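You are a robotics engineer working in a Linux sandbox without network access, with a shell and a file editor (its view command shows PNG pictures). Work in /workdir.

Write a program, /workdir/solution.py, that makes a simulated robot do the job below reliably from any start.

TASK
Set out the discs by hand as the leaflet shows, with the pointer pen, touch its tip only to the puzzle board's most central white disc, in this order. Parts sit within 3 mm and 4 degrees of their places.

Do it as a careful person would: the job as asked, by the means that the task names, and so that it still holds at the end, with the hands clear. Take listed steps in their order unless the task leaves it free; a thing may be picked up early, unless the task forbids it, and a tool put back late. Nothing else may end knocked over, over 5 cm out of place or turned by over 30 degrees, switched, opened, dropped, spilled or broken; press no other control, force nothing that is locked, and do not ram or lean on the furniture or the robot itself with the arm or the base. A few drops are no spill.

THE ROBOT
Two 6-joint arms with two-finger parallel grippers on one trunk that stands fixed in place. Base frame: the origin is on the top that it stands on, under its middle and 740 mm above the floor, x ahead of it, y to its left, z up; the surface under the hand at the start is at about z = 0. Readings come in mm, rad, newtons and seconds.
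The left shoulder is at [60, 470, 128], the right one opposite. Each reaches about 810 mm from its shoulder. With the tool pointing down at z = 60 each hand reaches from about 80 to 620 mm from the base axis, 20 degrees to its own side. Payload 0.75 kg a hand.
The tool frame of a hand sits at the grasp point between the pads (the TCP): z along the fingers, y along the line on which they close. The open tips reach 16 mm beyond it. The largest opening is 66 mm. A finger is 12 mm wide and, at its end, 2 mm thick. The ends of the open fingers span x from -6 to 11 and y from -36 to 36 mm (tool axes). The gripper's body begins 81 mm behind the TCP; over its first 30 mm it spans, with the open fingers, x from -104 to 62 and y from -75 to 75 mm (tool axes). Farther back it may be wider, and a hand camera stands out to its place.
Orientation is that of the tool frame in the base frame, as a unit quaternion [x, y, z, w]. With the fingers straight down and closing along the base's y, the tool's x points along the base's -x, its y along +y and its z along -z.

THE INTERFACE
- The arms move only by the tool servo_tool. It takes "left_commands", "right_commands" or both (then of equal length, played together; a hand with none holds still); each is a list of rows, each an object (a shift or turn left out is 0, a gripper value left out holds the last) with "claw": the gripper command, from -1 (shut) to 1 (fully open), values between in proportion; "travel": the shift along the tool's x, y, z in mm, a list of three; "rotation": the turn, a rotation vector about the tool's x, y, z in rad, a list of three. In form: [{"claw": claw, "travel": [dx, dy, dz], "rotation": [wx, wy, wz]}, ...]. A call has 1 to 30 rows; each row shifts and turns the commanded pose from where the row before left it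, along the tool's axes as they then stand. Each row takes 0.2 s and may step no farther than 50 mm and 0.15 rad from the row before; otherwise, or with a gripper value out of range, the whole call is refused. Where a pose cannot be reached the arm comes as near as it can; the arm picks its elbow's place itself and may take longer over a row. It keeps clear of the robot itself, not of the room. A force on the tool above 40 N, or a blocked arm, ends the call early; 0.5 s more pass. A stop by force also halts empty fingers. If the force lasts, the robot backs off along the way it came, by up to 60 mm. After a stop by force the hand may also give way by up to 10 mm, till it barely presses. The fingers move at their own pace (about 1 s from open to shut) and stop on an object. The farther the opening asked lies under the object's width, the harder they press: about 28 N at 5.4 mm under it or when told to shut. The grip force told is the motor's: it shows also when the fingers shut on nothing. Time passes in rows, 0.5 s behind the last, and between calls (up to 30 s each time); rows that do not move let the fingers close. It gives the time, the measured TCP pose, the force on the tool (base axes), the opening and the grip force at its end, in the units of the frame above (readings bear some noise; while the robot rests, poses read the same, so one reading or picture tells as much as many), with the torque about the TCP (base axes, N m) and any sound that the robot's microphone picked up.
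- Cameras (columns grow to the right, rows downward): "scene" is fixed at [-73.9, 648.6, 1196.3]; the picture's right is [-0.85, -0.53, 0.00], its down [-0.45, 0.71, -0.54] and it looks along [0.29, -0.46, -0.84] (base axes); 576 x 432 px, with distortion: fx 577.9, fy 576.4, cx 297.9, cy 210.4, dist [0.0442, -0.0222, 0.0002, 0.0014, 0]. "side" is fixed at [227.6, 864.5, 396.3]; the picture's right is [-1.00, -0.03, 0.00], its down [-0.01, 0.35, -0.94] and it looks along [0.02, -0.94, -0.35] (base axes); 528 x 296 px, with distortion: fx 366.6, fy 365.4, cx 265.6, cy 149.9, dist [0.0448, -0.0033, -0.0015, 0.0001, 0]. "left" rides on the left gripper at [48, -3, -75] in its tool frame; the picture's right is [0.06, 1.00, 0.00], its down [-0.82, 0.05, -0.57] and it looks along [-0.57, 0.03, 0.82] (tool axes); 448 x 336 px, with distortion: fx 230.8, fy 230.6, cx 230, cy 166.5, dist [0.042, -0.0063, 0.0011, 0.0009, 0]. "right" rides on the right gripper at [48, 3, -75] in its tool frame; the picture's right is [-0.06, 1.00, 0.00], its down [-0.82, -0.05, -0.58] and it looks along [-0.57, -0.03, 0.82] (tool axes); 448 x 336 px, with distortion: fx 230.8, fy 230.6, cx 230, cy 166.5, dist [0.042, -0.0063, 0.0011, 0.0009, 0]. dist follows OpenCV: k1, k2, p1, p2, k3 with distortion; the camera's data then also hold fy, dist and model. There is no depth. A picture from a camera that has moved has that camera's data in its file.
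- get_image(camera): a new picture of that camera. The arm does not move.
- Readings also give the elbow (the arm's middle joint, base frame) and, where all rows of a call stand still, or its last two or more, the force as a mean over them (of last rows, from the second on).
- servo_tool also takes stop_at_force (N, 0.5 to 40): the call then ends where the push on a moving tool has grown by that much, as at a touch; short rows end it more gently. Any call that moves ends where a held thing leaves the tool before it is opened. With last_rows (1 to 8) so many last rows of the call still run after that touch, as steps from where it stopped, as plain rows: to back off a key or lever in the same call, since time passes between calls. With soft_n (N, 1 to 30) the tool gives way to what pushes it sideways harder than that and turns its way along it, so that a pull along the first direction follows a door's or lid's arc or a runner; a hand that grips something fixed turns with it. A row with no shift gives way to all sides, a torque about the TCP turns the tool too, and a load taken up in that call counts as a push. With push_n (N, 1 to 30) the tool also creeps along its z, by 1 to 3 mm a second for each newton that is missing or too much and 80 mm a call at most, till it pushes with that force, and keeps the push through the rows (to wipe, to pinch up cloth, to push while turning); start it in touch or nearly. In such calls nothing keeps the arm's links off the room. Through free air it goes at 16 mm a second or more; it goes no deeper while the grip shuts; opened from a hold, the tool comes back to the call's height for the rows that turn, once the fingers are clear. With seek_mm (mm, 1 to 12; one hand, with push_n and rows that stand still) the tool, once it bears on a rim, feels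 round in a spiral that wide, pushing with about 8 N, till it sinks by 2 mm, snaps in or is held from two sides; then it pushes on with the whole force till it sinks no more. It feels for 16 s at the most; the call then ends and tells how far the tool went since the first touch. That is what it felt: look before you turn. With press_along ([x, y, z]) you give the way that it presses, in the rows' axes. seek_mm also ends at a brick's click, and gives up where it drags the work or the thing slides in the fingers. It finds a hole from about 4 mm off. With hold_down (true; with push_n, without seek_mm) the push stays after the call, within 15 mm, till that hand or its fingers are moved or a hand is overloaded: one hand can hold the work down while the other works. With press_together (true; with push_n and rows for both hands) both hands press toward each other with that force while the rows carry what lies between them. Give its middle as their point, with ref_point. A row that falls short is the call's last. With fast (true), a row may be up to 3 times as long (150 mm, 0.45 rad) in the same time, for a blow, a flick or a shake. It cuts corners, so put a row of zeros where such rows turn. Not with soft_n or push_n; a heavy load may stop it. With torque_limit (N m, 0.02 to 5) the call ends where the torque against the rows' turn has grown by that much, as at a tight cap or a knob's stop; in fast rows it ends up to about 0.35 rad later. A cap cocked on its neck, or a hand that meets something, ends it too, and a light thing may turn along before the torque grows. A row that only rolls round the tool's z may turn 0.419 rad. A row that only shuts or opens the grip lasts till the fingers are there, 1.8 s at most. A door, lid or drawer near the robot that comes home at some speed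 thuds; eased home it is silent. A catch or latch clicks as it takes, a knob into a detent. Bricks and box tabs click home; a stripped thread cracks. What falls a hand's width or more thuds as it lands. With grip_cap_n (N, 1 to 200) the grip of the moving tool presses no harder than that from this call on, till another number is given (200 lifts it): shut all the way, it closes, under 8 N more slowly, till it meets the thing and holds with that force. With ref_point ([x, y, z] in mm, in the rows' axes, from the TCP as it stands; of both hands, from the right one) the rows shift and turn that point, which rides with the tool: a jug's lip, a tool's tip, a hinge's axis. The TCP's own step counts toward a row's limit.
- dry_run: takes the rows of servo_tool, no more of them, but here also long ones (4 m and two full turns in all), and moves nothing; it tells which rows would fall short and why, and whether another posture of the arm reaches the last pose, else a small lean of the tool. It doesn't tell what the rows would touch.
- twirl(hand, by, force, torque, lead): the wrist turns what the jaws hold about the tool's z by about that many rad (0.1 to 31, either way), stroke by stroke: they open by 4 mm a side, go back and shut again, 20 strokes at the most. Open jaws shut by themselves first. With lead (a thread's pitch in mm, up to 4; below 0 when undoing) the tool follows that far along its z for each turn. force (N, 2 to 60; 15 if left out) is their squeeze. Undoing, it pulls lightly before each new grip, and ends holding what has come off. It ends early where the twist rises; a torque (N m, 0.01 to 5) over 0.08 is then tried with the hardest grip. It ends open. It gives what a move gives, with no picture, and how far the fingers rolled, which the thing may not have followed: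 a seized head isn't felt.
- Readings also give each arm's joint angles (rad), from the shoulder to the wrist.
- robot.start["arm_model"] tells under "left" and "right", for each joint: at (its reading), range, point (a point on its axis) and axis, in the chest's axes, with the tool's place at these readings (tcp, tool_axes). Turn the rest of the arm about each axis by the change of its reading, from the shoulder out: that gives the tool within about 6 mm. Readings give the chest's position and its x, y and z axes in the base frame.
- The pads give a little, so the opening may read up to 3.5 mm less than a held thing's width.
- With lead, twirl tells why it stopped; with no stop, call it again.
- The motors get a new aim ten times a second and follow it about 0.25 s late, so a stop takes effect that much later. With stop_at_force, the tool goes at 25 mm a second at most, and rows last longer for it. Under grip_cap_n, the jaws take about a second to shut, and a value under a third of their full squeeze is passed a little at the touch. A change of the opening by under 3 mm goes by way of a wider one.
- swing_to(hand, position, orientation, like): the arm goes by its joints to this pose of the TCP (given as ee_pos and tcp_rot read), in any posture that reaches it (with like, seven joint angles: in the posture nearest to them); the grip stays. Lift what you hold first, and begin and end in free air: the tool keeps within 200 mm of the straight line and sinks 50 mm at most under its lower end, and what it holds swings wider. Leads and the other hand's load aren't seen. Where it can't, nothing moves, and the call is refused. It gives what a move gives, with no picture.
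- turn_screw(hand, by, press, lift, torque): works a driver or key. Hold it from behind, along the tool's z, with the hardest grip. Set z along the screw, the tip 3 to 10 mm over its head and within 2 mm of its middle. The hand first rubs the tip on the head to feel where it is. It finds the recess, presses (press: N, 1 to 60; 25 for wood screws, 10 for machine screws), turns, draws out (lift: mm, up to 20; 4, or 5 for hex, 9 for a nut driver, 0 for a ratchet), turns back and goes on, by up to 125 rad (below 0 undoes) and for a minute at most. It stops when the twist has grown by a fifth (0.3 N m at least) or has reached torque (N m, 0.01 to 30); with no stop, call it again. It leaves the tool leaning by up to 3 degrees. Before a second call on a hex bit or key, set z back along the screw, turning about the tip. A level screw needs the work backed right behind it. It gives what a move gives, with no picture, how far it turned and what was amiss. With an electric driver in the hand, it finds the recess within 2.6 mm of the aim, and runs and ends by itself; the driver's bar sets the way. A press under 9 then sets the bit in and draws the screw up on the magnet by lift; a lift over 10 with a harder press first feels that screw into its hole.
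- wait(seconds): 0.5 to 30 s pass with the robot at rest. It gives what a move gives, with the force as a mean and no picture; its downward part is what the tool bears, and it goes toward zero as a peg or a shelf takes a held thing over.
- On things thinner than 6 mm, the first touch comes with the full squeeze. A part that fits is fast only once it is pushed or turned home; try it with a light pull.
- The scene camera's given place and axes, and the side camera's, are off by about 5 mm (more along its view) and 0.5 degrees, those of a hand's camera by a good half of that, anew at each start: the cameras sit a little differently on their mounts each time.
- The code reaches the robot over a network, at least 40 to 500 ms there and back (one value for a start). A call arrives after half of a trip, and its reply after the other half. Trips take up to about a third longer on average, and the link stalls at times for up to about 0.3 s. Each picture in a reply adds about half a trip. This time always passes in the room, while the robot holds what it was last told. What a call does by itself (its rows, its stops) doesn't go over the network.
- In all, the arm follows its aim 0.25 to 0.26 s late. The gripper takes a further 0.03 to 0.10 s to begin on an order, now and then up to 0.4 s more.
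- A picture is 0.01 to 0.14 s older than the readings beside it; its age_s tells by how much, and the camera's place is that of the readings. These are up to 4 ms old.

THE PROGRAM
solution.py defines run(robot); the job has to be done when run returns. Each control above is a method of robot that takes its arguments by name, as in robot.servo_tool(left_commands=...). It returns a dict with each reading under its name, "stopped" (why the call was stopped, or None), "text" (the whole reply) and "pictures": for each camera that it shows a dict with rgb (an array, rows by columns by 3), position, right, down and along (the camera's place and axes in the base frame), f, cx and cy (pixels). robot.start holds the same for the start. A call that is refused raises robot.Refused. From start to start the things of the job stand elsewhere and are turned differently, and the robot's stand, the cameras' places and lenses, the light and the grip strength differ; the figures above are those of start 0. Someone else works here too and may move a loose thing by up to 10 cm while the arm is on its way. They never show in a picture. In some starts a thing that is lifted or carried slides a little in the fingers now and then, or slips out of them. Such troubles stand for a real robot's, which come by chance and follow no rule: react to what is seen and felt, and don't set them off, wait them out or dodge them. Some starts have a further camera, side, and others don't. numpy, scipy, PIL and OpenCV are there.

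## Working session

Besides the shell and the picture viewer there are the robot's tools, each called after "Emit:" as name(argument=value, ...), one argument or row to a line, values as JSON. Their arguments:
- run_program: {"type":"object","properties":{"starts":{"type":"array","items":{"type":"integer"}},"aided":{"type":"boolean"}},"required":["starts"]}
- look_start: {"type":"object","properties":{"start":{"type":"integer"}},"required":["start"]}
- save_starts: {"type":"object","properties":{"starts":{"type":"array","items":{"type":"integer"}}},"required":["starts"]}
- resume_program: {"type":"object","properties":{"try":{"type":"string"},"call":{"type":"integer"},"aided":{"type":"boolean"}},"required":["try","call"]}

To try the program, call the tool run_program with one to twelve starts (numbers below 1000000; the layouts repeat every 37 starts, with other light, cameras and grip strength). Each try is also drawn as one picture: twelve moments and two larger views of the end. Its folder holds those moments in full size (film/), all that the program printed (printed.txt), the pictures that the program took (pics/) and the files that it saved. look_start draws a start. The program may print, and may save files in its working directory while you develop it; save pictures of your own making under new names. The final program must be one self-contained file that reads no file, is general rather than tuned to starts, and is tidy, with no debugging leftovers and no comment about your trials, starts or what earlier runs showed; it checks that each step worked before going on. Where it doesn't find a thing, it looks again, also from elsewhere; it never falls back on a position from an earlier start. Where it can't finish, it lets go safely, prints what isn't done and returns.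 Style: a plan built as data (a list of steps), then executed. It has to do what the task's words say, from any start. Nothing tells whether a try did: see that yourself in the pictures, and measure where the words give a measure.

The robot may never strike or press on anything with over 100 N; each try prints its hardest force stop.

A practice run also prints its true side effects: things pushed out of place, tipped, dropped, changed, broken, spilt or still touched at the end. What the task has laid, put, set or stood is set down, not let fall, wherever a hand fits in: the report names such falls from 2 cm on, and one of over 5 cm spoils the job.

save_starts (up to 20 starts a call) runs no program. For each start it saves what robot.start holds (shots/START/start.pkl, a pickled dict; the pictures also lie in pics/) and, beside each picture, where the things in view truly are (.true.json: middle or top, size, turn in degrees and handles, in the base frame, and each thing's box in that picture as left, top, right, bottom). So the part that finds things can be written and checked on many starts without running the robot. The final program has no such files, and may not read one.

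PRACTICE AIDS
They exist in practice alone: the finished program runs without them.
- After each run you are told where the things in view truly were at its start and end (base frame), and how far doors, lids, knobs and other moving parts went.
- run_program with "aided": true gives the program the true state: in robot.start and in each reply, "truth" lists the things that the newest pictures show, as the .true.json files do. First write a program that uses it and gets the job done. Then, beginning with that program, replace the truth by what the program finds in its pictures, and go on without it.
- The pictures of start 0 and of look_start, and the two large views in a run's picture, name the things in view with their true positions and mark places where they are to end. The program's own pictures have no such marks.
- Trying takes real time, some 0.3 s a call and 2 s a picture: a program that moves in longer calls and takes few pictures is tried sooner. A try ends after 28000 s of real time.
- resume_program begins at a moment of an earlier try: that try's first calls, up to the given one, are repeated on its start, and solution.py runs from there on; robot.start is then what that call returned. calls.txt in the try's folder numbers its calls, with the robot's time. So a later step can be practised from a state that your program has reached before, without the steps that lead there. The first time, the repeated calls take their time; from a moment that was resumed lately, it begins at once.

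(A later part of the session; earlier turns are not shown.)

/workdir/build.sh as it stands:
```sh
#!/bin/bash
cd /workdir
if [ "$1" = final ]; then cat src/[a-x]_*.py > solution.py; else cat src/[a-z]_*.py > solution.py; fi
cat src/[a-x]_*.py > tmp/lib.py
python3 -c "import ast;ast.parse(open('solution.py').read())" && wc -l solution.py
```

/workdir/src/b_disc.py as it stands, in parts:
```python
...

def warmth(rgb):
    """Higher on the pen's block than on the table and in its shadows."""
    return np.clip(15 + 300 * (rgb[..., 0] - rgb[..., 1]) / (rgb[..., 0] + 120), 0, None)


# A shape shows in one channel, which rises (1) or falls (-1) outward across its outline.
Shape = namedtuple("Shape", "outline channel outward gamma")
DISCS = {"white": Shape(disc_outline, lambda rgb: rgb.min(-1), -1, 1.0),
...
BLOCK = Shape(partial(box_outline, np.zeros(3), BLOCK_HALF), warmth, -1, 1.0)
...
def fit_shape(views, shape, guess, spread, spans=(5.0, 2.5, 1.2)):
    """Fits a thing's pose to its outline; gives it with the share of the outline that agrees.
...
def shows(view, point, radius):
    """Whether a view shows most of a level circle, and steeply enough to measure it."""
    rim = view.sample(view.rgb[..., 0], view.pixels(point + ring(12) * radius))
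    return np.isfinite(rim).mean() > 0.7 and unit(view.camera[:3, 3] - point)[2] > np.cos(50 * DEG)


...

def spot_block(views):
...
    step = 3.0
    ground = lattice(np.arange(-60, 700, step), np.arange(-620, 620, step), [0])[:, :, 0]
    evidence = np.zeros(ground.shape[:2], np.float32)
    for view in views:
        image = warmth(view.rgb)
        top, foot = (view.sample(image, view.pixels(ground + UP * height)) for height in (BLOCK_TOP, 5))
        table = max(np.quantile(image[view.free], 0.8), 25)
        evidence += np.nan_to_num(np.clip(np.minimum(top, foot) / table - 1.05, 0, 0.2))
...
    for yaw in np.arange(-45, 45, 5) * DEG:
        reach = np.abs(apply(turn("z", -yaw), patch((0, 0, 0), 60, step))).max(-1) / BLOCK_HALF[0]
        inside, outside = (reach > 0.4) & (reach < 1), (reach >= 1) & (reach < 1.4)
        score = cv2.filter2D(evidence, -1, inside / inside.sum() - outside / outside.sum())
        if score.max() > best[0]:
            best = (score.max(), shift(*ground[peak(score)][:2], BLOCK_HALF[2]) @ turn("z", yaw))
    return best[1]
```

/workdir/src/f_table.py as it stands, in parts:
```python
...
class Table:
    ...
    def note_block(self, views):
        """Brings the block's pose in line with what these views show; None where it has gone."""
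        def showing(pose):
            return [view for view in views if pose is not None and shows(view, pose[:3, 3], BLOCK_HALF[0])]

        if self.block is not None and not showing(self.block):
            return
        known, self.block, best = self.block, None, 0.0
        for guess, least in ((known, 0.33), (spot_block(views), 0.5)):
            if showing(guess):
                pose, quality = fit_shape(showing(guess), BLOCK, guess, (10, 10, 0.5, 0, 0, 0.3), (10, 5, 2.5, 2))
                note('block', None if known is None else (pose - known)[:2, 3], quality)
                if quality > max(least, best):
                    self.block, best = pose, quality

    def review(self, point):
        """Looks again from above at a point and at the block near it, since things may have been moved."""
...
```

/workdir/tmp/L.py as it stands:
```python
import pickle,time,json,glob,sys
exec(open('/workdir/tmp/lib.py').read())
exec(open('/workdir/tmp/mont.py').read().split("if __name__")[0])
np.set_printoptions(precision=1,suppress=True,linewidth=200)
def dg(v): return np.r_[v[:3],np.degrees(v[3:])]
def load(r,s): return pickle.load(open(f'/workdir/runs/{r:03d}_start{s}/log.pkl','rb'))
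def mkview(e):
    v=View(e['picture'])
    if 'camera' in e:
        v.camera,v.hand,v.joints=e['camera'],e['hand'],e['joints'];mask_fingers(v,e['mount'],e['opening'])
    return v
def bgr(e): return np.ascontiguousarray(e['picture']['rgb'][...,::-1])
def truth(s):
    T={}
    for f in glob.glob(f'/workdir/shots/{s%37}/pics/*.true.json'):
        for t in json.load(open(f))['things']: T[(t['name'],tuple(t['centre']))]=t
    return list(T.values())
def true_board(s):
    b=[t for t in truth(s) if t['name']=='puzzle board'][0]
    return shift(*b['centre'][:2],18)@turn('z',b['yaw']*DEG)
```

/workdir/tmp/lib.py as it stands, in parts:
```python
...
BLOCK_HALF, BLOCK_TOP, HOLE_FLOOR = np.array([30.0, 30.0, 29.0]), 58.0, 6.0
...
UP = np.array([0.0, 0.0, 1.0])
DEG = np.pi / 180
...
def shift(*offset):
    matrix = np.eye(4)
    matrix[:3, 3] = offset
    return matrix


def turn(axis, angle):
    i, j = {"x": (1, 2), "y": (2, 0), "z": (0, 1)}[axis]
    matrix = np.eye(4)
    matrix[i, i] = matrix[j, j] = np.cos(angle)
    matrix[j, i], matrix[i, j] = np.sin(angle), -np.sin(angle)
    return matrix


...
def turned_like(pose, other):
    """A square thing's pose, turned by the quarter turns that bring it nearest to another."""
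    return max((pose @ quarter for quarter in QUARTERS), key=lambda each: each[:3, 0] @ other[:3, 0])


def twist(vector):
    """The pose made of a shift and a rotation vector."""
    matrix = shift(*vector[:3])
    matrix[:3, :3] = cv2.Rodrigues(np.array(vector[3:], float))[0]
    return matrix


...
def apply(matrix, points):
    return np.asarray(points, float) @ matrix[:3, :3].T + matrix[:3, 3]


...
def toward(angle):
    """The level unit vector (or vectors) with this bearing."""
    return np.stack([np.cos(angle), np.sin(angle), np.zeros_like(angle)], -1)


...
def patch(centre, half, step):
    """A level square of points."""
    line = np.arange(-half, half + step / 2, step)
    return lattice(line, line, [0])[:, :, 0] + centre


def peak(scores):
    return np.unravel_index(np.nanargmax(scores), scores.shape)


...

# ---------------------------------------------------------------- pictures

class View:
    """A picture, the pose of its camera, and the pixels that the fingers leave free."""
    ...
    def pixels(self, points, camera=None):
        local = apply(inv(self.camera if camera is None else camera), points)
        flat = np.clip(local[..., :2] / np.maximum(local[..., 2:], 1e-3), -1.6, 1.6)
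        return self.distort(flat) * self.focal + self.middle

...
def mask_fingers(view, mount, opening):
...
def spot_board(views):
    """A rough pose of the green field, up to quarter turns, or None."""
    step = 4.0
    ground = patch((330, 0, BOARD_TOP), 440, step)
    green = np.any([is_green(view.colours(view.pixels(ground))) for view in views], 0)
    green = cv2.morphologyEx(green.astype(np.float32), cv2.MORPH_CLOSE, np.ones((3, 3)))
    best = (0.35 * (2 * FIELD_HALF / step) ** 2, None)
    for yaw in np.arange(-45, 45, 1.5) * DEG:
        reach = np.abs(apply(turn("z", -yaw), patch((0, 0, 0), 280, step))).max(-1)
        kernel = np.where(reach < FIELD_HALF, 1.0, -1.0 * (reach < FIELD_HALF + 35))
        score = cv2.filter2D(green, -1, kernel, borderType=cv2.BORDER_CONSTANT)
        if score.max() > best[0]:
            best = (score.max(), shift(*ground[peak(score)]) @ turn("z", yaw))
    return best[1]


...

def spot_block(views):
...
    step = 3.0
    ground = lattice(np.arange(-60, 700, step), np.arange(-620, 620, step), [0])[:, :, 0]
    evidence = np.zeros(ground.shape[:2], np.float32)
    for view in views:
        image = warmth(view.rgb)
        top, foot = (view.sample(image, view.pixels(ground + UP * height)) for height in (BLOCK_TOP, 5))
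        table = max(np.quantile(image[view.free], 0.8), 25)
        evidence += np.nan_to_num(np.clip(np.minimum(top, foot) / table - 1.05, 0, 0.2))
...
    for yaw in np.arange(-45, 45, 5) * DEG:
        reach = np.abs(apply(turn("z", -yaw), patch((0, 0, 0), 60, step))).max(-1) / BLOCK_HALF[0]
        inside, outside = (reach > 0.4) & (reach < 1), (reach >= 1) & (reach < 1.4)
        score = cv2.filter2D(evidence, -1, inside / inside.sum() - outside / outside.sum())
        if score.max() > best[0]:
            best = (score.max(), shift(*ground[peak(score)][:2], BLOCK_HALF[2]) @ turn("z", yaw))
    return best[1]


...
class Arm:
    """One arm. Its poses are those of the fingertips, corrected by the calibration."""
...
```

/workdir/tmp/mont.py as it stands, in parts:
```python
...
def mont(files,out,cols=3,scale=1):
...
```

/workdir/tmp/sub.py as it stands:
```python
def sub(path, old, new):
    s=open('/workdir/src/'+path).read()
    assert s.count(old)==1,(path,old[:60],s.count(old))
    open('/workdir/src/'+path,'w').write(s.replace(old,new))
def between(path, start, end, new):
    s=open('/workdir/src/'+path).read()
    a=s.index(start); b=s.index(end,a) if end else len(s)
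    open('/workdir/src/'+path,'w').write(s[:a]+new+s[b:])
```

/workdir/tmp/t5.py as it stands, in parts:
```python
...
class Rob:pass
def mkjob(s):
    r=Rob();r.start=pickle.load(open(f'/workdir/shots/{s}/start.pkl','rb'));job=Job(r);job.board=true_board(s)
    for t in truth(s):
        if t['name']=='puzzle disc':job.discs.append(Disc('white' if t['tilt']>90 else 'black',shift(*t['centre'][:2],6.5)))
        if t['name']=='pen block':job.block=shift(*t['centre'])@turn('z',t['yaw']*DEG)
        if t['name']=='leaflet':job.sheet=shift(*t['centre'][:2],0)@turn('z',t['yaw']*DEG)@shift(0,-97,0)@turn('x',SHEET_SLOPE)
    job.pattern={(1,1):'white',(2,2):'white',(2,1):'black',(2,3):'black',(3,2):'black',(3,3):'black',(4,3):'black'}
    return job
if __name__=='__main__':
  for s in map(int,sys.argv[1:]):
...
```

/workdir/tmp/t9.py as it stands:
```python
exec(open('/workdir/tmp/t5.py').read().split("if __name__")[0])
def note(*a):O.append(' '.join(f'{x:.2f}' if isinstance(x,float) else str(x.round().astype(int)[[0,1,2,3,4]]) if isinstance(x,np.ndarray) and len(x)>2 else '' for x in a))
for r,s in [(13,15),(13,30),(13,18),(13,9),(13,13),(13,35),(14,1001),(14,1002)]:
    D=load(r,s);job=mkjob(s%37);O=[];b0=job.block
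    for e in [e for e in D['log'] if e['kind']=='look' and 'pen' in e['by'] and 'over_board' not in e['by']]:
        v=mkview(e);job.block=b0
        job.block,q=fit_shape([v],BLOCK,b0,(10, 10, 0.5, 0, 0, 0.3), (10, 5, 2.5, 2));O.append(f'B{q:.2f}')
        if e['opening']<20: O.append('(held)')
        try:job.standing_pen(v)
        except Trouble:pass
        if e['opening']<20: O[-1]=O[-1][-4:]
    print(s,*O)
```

View /workdir/tmp/m.png

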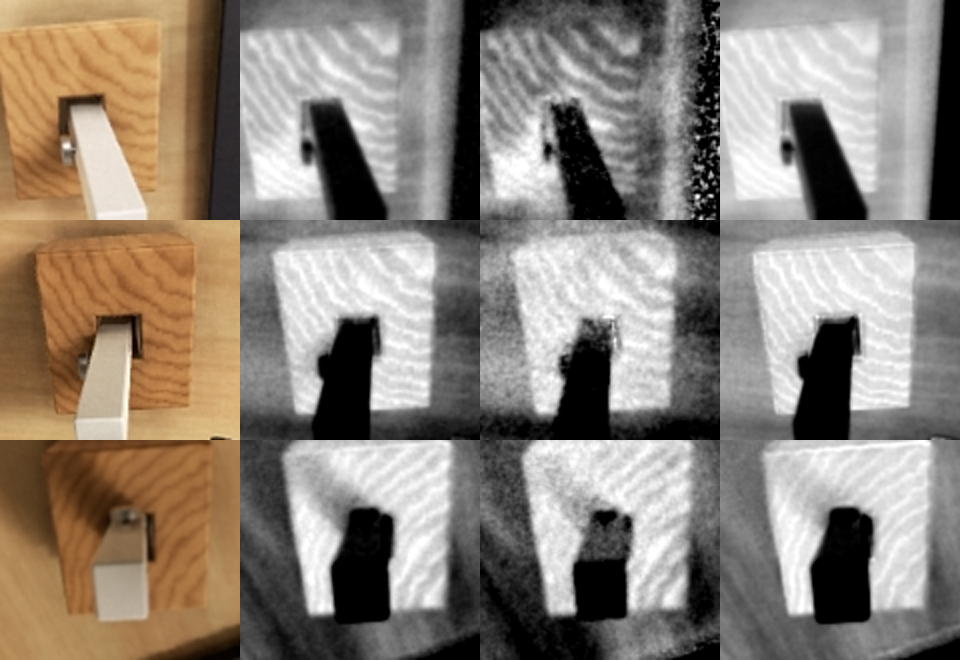

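```bash
cd /workdir && cat > tmp/t11.py <<'E'
exec(open('/workdir/tmp/t5.py').read().split("if __name")[0])
def sat(k,p,g): return lambda c: g*np.clip((c[...,0]-c[...,2])/(c[...,0]+k),0,None)**p
def mix(k,p,g): return lambda c: g*np.clip((2*c[...,0]-c[...,1]-c[...,2])/(c[...,0]+k)/1.5,0,None)**p
C={'warm':warmth,'s60^2':sat(60,2,600),'s100^2':sat(100,2,700),'s60^3':sat(60,3,1300),'m60^2':mix(60,2,600),'m100^2':mix(100,2,700),'m100^3':mix(100,3,1500)}
data=[]
for r,s in [(13,15),(13,30),(13,18),(13,9),(13,13),(13,35),(14,1001),(14,1002),(10,0),(10,1)]:
    D=load(r,s);b0=mkjob(s%37).block
    E=[e for e in D['log'] if e['kind']=='look' and e['arm']=='right' and any(k in e['by'] for k in('survey','review','take_pen')) and e['opening']>50 and 'return' not in e['by']]
    V=[v for v in map(mkview,E) if shows(v,b0[:3,3],30)]
    b=turned_like(spot_block(V),b0)
    for k in range(2):b,q=fit_shape(V,BLOCK._replace(channel=C['m100^2']),b,(10, 10, 0.5, 0, 0, 0.3), (8, 5, 2.5, 2))
    data.append((s,V,b))
for name,ch in C.items():
  for spans in ((10,5,2.5,2),(5,3,2)):
    rng=np.random.default_rng(0);Q=[];Er=[];F=[]
    for s,V,b in data:
        for v in V:
            g=b@twist(np.r_[rng.normal(size=2)*2.5,0,0,0,rng.normal()*.04])
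            p,q=fit_shape([v],BLOCK._replace(channel=ch),g,(6, 6, 0.5, 0, 0, 0.2),spans)
            Q.append(q);Er.append(norm((p-b)[:2,3]))
            g=shift(*toward(rng.uniform(0,7))*rng.uniform(70,120))@b
            if shows(v,g[:3,3],30):F.append(fit_shape([v],BLOCK._replace(channel=ch),g,(6, 6, 0.5, 0, 0, 0.2),spans)[1])
    print(name,spans[0],len(Q),'Q',np.quantile(Q,[0,.05,.2,.5])*100,'err',np.quantile(Er,[.5,.9,1]),'false',np.quantile(F,[.5,.9,1])*100)
E
python3 tmp/t11.py
```

```text
warm 10 49 Q [ 7.7 10.8 60.9 78.1] err [ 0.8  3.2 11.1] false [ 1.5 17.1 25. ]
warm 5 49 Q [ 7.7 13.3 60.7 78.1] err [0.6 2.6 5.2] false [ 0.   9.8 19.7]
s60^2 10 49 Q [18.8 24.2 63.1 76.1] err [0.9 3.4 9. ] false [ 7.1 19.1 35.3]
s60^2 5 49 Q [18.8 24.8 61.5 76.1] err [0.8 2.9 4.7] false [ 3.  15.5 33.8]
s100^2 10 49 Q [15.4 25.8 63.3 78.9] err [0.9 3.4 6.4] false [ 6.5 20.9 32.4]
s100^2 5 49 Q [11.5 23.4 67.5 78.8] err [0.9 3.4 6.6] false [ 2.5 13.2 32.4]
s60^3 10 49 Q [26.6 33.5 62.1 74.2] err [1.1 3.6 9.1] false [16.6 24.8 33.8]
s60^3 5 49 Q [25.  33.9 61.5 73.4] err [1.  3.  4.8] false [ 8.6 22.4 30.9]
m60^2 10 49 Q [17.3 27.8 60.1 79. ] err [0.9 2.9 6.3] false [13.  21.2 33.8]
m60^2 5 49 Q [20.3 29.7 58.3 77.8] err [0.9 2.8 4.3] false [ 6.8 18.9 33.8]
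m100^2 10 49 Q [15.4 28.8 67.5 81.2] err [0.9 2.9 6.5] false [10.1 24.9 35.3]
m100^2 5 49 Q [15.4 24.8 67.7 81.2] err [0.8 2.9 6.6] false [ 5.8 18.4 33.8]
m100^3 10 49 Q [21.2 35.2 62.3 76. ] err [1.1 3.3 6.2] false [16.8 27.2 33.9]
m100^3 5 49 Q [21.  31.3 62.4 75. ] err [1.  3.1 5.8] false [10.3 26.2 33.8]
```

```bash
cd /workdir && python3 - <<'E'
exec(open('/workdir/tmp/t11.py').read().split("for name,ch in")[0])
sh=BLOCK._replace(channel=C['m100^2']);ims=[]
for s,V,b in data:
    o=[]
    for v in V:
        p,q=fit_shape([v],sh,b,(6, 6, 0.5, 0, 0, 0.2),(5,3,2));o.append(f'{q:.2f}')
        if q<.55 and len(ims)<6:
            im=np.ascontiguousarray(v.rgb[...,::-1].astype(np.uint8))
            pts,_=BLOCK.outline(apply(inv(p),v.camera[:3,3]))
            for x in v.pixels(apply(p,pts)): cv2.circle(im,tuple(int(round(k)) for k in x),0,(255,0,0),-1)
            ims.append(im)
    print(s,*o)
mont(ims,'tmp/m.png',3)
E
```

```text
15 0.87 0.83 0.86
30 0.89 0.73 1.00 0.86 0.85
18 0.82 0.73 0.83 1.05 0.86 0.81
9 0.68 0.69 0.71 0.77 0.79
13 0.92 0.82 0.62 0.68
35 0.98 0.86 0.85 0.84
1001 0.32 0.27 0.23 0.42 0.27 0.20
1002 1.00 0.93 0.75 0.90 0.70 0.94 0.94 0.72 0.82
0 0.81 0.72 0.69 0.67 0.74
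1 0.67 0.83
```

View /workdir/tmp/m.png

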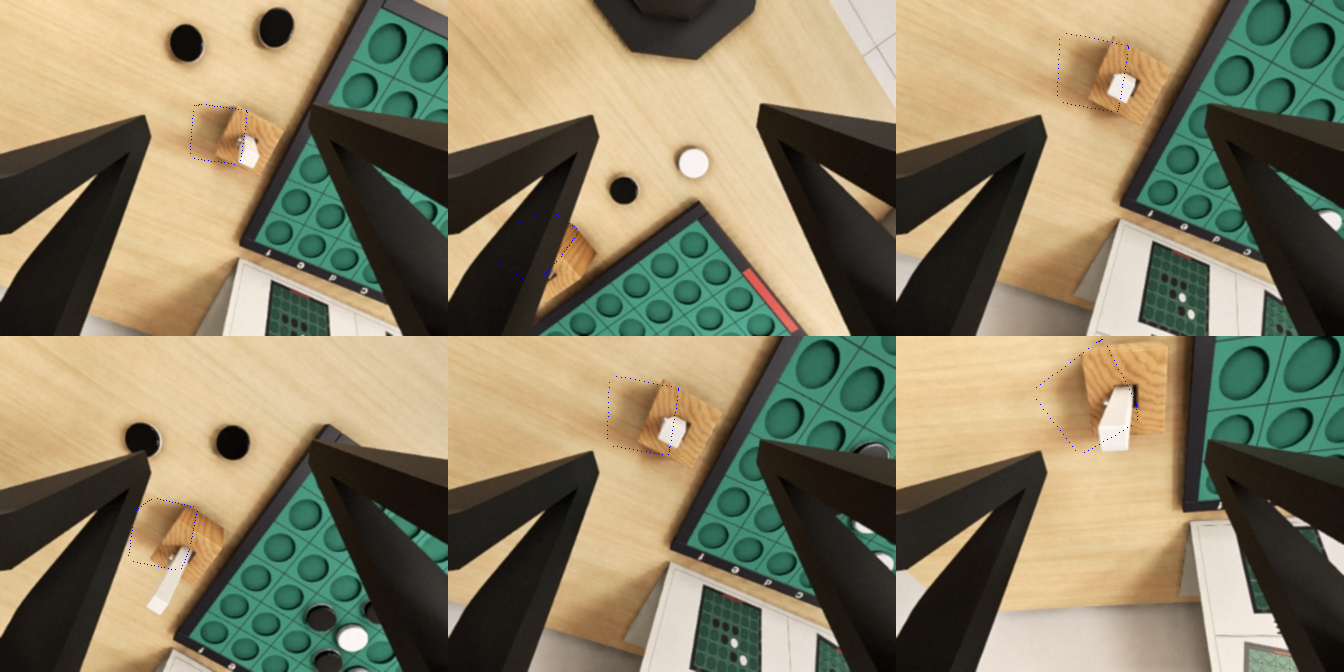

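```bash
cd /workdir && cat > tmp/t12.py <<'E'
exec(open('/workdir/tmp/t5.py').read().split("if __name")[0])
def blockdata():
    data=[]
    for s in range(40):
        st=pickle.load(open(f'/workdir/shots/{s}/start.pkl','rb'))
        J=json.load(open(glob.glob(f'/workdir/shots/{s}/pics/*right.true.json')[0]))
        B=[t for t in J['things'] if t['name']=='pen block']
        if not B:continue
        box=np.array([v for k,v in B[0].items() if 'box' in k][0],float)
        v=View(st['pictures']['right']);r=Rob();r.start=st;mask_fingers(v,Arm(r,'right').mount,66)
        x0,y0,x1,y1=box.astype(int)
        if y0<2 or x0<2 or x1>445 or y1>333 or v.free[y0:y1,x0:x1].mean()<.9:continue
        if not shows(v,np.array(B[0]['centre']),1) :continue
        data.append((s,v,(box[:2]+box[2:])/2))
    for r,s in [(13,15),(13,30),(13,18),(13,9),(13,13),(13,35),(14,1001),(14,1002),(10,0),(10,1)]:
        D=load(r,s);b0=mkjob(s%37).block
        b0=turned_like(D['board'],true_board(s))@inv(true_board(s))@b0
        E=[e for e in D['log'] if e['kind']=='look' and e['arm']=='right' and any(k in e['by'] for k in('survey','review','pen')) and 'board' not in e['by']]
        data+=[(-s,v,v.pixels(b0[:3,3])) for v in map(mkview,E) if shows(v,b0[:3,3],30) and shows(v,b0[:3,3]+29*UP,30)]
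    return data
if __name__=='__main__':
  data=blockdata();print(len(data))
  src=open('/workdir/tmp/lib.py').read();a=src.index('def spot_block');b=src.index('# -----',a)
  exec(src[a:b].replace('(0.07, None)','(-9,None)').replace('return best[1]','return best'))
  w0=warmth
  def mk(a,b,wg,wb):
    def f(c):
        l=np.log(c+a)-b*np.log(262-c)
        return 100*np.clip(wg*(l[...,0]-l[...,1])+wb*(l[...,0]-l[...,2]),0,None)
    return f
  for name,fn in [('old',w0)]+[(p,mk(*p)) for p in eval(sys.argv[1])]:
    warmth=fn;bad=[];Q=[];S=[]
    for s,v,px in data:
        sc,p=spot_block([v])
        p,q=fit_shape([v],BLOCK._replace(channel=fn),p,(6, 6, 0.5, 0, 0, 0.3),(8,5,3,2))
        if norm(v.pixels(p[:3,3])-px)>8:bad.append((s,round(q*100)))
        else:Q.append(q);S.append(sc)
    print(name,'bad',*[f'{a}:{b}' for a,b in bad],'Q',np.quantile(Q,[0,.05,.2,.5])*100,'S',np.quantile(S,[0,.05,.5])*100,flush=True)
E
(python3 tmp/t12.py "[(20,.3,1.5,0),(20,.5,1.2,0),(20,.4,.7,.3)]" > tmp/o1 & python3 tmp/t12.py "[(20,.4,0,.6),(20,.6,.5,.3),(50,.3,.9,.4)]" > tmp/o2; wait; cat tmp/o1; tail -n 3 tmp/o2)
```

```text
Traceback (most recent call last):
  File "/workdir/tmp/t12.py", line 22, in <module>
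    data=blockdata();print(len(data))
  File "/workdir/tmp/t12.py", line 9, in blockdata
    box=np.array([v for k,v in B[0].items() if 'box' in k][0],float)
                 ~~~~~~~~~~~~~~~~~~~~~~~~~~~~~~~~~~~~~~~~~^^^
IndexError: list index out of range
Traceback (most recent call last):
  File "/workdir/tmp/t12.py", line 22, in <module>
    data=blockdata();print(len(data))
  File "/workdir/tmp/t12.py", line 9, in blockdata
    box=np.array([v for k,v in B[0].items() if 'box' in k][0],float)
                 ~~~~~~~~~~~~~~~~~~~~~~~~~~~~~~~~~~~~~~~~~^^^
IndexError: list index out of range
```

```bash
cd /workdir && python3 -c "
import json;J=json.load(open('shots/0/pics/000_right.true.json'));print({k:str(v)[:200] for k,v in J.items()})"
```

```text
{'time_s': '0.0', 'things': "[{'name': 'puzzle board', 'centre': [345.0, 80.0, 9.0], 'size': [360.0, 360.0, 18.0], 'yaw': -90.0, 'tilt': 0, 'foot_top_z': [0.0, 18.0], 'box': [357, -8, 466, 147]}, {'name': 'puzzle disc', 'centre':"}
```

```bash
cd /workdir && sed -i "s/if t\['name'\]=='pen block'\]$/if t['name']=='pen block' and 'box' in t]/" tmp/t12.py && (python3 tmp/t12.py "[(20,.3,1.5,0),(20,.5,1.2,0),(20,.4,.7,.3)]" > tmp/o1 & python3 tmp/t12.py "[(20,.4,0,.6),(20,.6,.5,.3),(50,.3,.9,.4)]" > tmp/o2; wait; cat tmp/o1; tail -n 3 tmp/o2) | cut -c1-400
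```

```text
102
old bad 1:30 3:38 6:53 8:29 19:9 21:44 23:23 24:25 26:31 37:22 39:44 -18:9 -1001:26 -1001:24 -1001:21 -1001:33 -1001:16 -1001:5 -1001:11 -1001:25 -1:27 Q [19.7 51.6 66.7 76.9] S [ 7.7  9.4 13.1]
(20, 0.3, 1.5, 0) bad 1:30 6:59 7:13 13:19 16:12 22:40 24:25 39:56 -1001:12 Q [45.6 61.2 67.8 79. ] S [ 7.9 10.4 13.7]
(20, 0.5, 1.2, 0) bad 2:15 7:24 13:32 16:28 36:0 39:55 -1001:22 Q [50.  60.7 69.6 79. ] S [ 4.4  9.3 13.4]
(20, 0.4, 0.7, 0.3) bad 2:2 7:29 16:5 39:56 -1001:10 Q [54.5 60.4 66.9 77.4] S [ 5.6  8.7 13.5]
(20, 0.4, 0, 0.6) bad -1001:0 Q [39.  56.2 63.2 75.5] S [ 1.8  5.4 13.4]
(20, 0.6, 0.5, 0.3) bad 2:9 16:23 36:0 -13:16 -1001:13 0:30 Q [52.9 57.  67.7 76.5] S [ 0.7  5.1 12.5]
(50, 0.3, 0.9, 0.4) bad 2:4 16:8 39:55 -1001:6 Q [50.  62.8 71.7 82.8] S [ 5.   8.2 13.3]
```

```bash
cd /workdir && python3 - <<'E'
exec(open('/workdir/tmp/sub.py').read())
between('b_disc.py','def warmth(','# A shape shows','''def warmth(rgb):
    """Higher on the pen's block than on the table, in shade and in light that bleaches them."""
    red, green, blue = np.moveaxis(np.log(rgb + 40) - 0.37 * np.log(262 - rgb), -1, 0)
    return np.clip(45 * (red - green) + 55 * (red - blue), 0, None)


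''')
sub('b_disc.py','''def spot_block(views):
    """A rough pose of the pen's block, up to quarter turns, or None."""''','''def spot_blocks(views):
    """Rough poses, up to quarter turns, of the few places that look most like the pen's block."""''')
between('b_disc.py','    best = (0.07, None)',None,'''    yaws, scores = np.arange(-45, 45, 5) * DEG, []
    for yaw in yaws:
        reach = np.abs(apply(turn("z", -yaw), patch((0, 0, 0), 60, step))).max(-1) / BLOCK_HALF[0]
        inside, outside = (reach > 0.4) & (reach < 1), (reach >= 1) & (reach < 1.4)
        scores.append(cv2.filter2D(evidence, -1, inside / inside.sum() - outside / outside.sum()))
    scores = np.array(scores)
    for _ in range(3):
        if scores.max() > 0.05:
            which, *place = peak(scores)
            point = ground[tuple(place)]
            yield shift(*point[:2], BLOCK_HALF[2]) @ turn("z", yaws[which])
            scores *= norm(ground - point, axis=-1) > 15
''')
sub('f_table.py','for guess, least in ((known, 0.33), (spot_block(views), 0.5)):','for guess, least in [(known, 0.4)] + [(spot, 0.53) for spot in spot_blocks(views)]:')
sub('f_table.py','(10, 10, 0.5, 0, 0, 0.3), (10, 5, 2.5, 2))','(6, 6, 0.5, 0, 0, 0.3), (8, 5, 3, 2))')
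sub('f_table.py',"""                note('block', None if known is None else (pose - known)[:2, 3], quality)
                if quality > max(least, best):
                    self.block, best = pose, quality
""","""                if quality > max(least, best):
                    self.block, best = pose, quality
        note('block', None if known is None or self.block is None else (self.block - known)[:2, 3], best)
""")
E
./build.sh; python3 - <<'E'
exec(open('/workdir/tmp/t12.py').read().split("if __name__==")[0])
def note(*a):O.append(a[-1])
job=mkjob(0);O=[];bad=[]
for s,v,px in blockdata():
    job.block=None;job.note_block([v])
    if job.block is None:bad.append(s)
    elif norm(v.pixels(job.block[:3,3])-px)>8:bad.append((s,round(O[-1],2),round(norm(v.pixels(job.block[:3,3])-px))))
print(bad,np.sort(O)[len(bad)-2:][:14]*100)
F=[]
for r,s in [(13,15),(13,30),(13,18),(13,9),(13,13),(13,35),(14,1001),(14,1002),(10,0),(10,1)]:
    D=load(r,s);b0=mkjob(s%37).block
    for e in [e for e in D['log'] if e['kind']=='look' and any(k in e['by'] for k in('survey','review'))]:
        v=mkview(e)
        for g in spot_blocks([v]):
            if shows(v,g[:3,3],30):
                p,q=fit_shape([v],BLOCK,g,(6, 6, 0.5, 0, 0, 0.3), (8, 5, 3, 2))
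                if norm((p-b0)[:2,3])>25:F.append(q)
print(len(F),np.sort(F)[-10:]*100)
E
sed -i 's/(10, 10, 0.5, 0, 0, 0.3), (10, 5, 2.5, 2)/(6, 6, 0.5, 0, 0, 0.3), (8, 5, 3, 2)/; s/b0=job.block/b0=turned_like(D["board"],true_board(s))@inv(true_board(s))@job.block;b0=shift(*b0[:2,3],29)@turn("z",bearing(b0[:3,0]))/' tmp/t9.py; python3 tmp/t9.py | tr -s ' '
```

```text
1629 solution.py
[2, 13, 16, 36, (-9, np.float64(0.68), 22), -35, -1001, 0, 0] [ 0.  53.  55.2 58.8 59.1 59.4 59.7 61.8 63.2 63.6 65.6 67.6 67.6 68.3]
43 [28.1 28.8 29.4 31.  31.5 32.8 33.9 34.  34.4 34.5]
15 B0.86 [ 4 -3 0 1 3] 0.76 B0.91 [ 4 -3 0 1 2] 0.81 B0.82 (held) 0.28 B0.84 (held) 0.28 B0.84 (held) 0.29 B0.79 [ 7 9 0 -5 4] 0.88
30 B0.91 [ 4 -3 1 0 5] 0.76 B0.88 [ 4 -3 0 1 2] 0.86 B0.89 (held) 0.28 B0.85 (held) 0.41 B0.85 (held) 0.34 B0.92 [-5 5 0 1 -2] 0.82
18 B0.82 [ 4 -2 1 4 5] 0.68 B0.78 [ 4 -3 0 1 4] 0.92 B0.80 (held) 0.56 B0.81 (held) 0.41 B0.81 (held) 0.53 B0.79 [ 7 -7 0 4 4] 0.85
9 B0.59 [ 4 -3 0 0 1] 0.60 B0.52 [ 5 -3 0 2 3] 0.82 B0.71 (held) 0.43 B0.72 (held) 0.29 B0.72 (held) 0.29 B0.69 [-1 -1 0 0 2] 0.75
13 B0.88 [ 5 -1 0 4 -1] 0.79 B0.82 [ 4 -3 0 1 2] 0.79
35 B0.88 [ 5 -2 0 4 -1] 0.83 B0.90 [ 4 -3 0 1 2] 0.75 B0.82 (held) 0.36 B0.79 (held) 0.28 B0.84 (held) 0.39 B0.89 [5 3 0 1 2] 0.89
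1001 B0.81 [ 5 -2 0 4 2] 0.83 B0.77 (held) 0.31 B0.90 [-9 9 0 -3 -5] 0.84
1002 B0.69 [ 3 -3 0 1 3] 0.81 B0.75 (held) 0.41 B0.70 [9 2 0 0 5] 0.79 B0.73 [ 8 2 0 -1 5] 0.85 B0.73 [ 8 2 0 -1 5] 0.79 B0.70 [ 8 2 0 -1 5] 0.85
```

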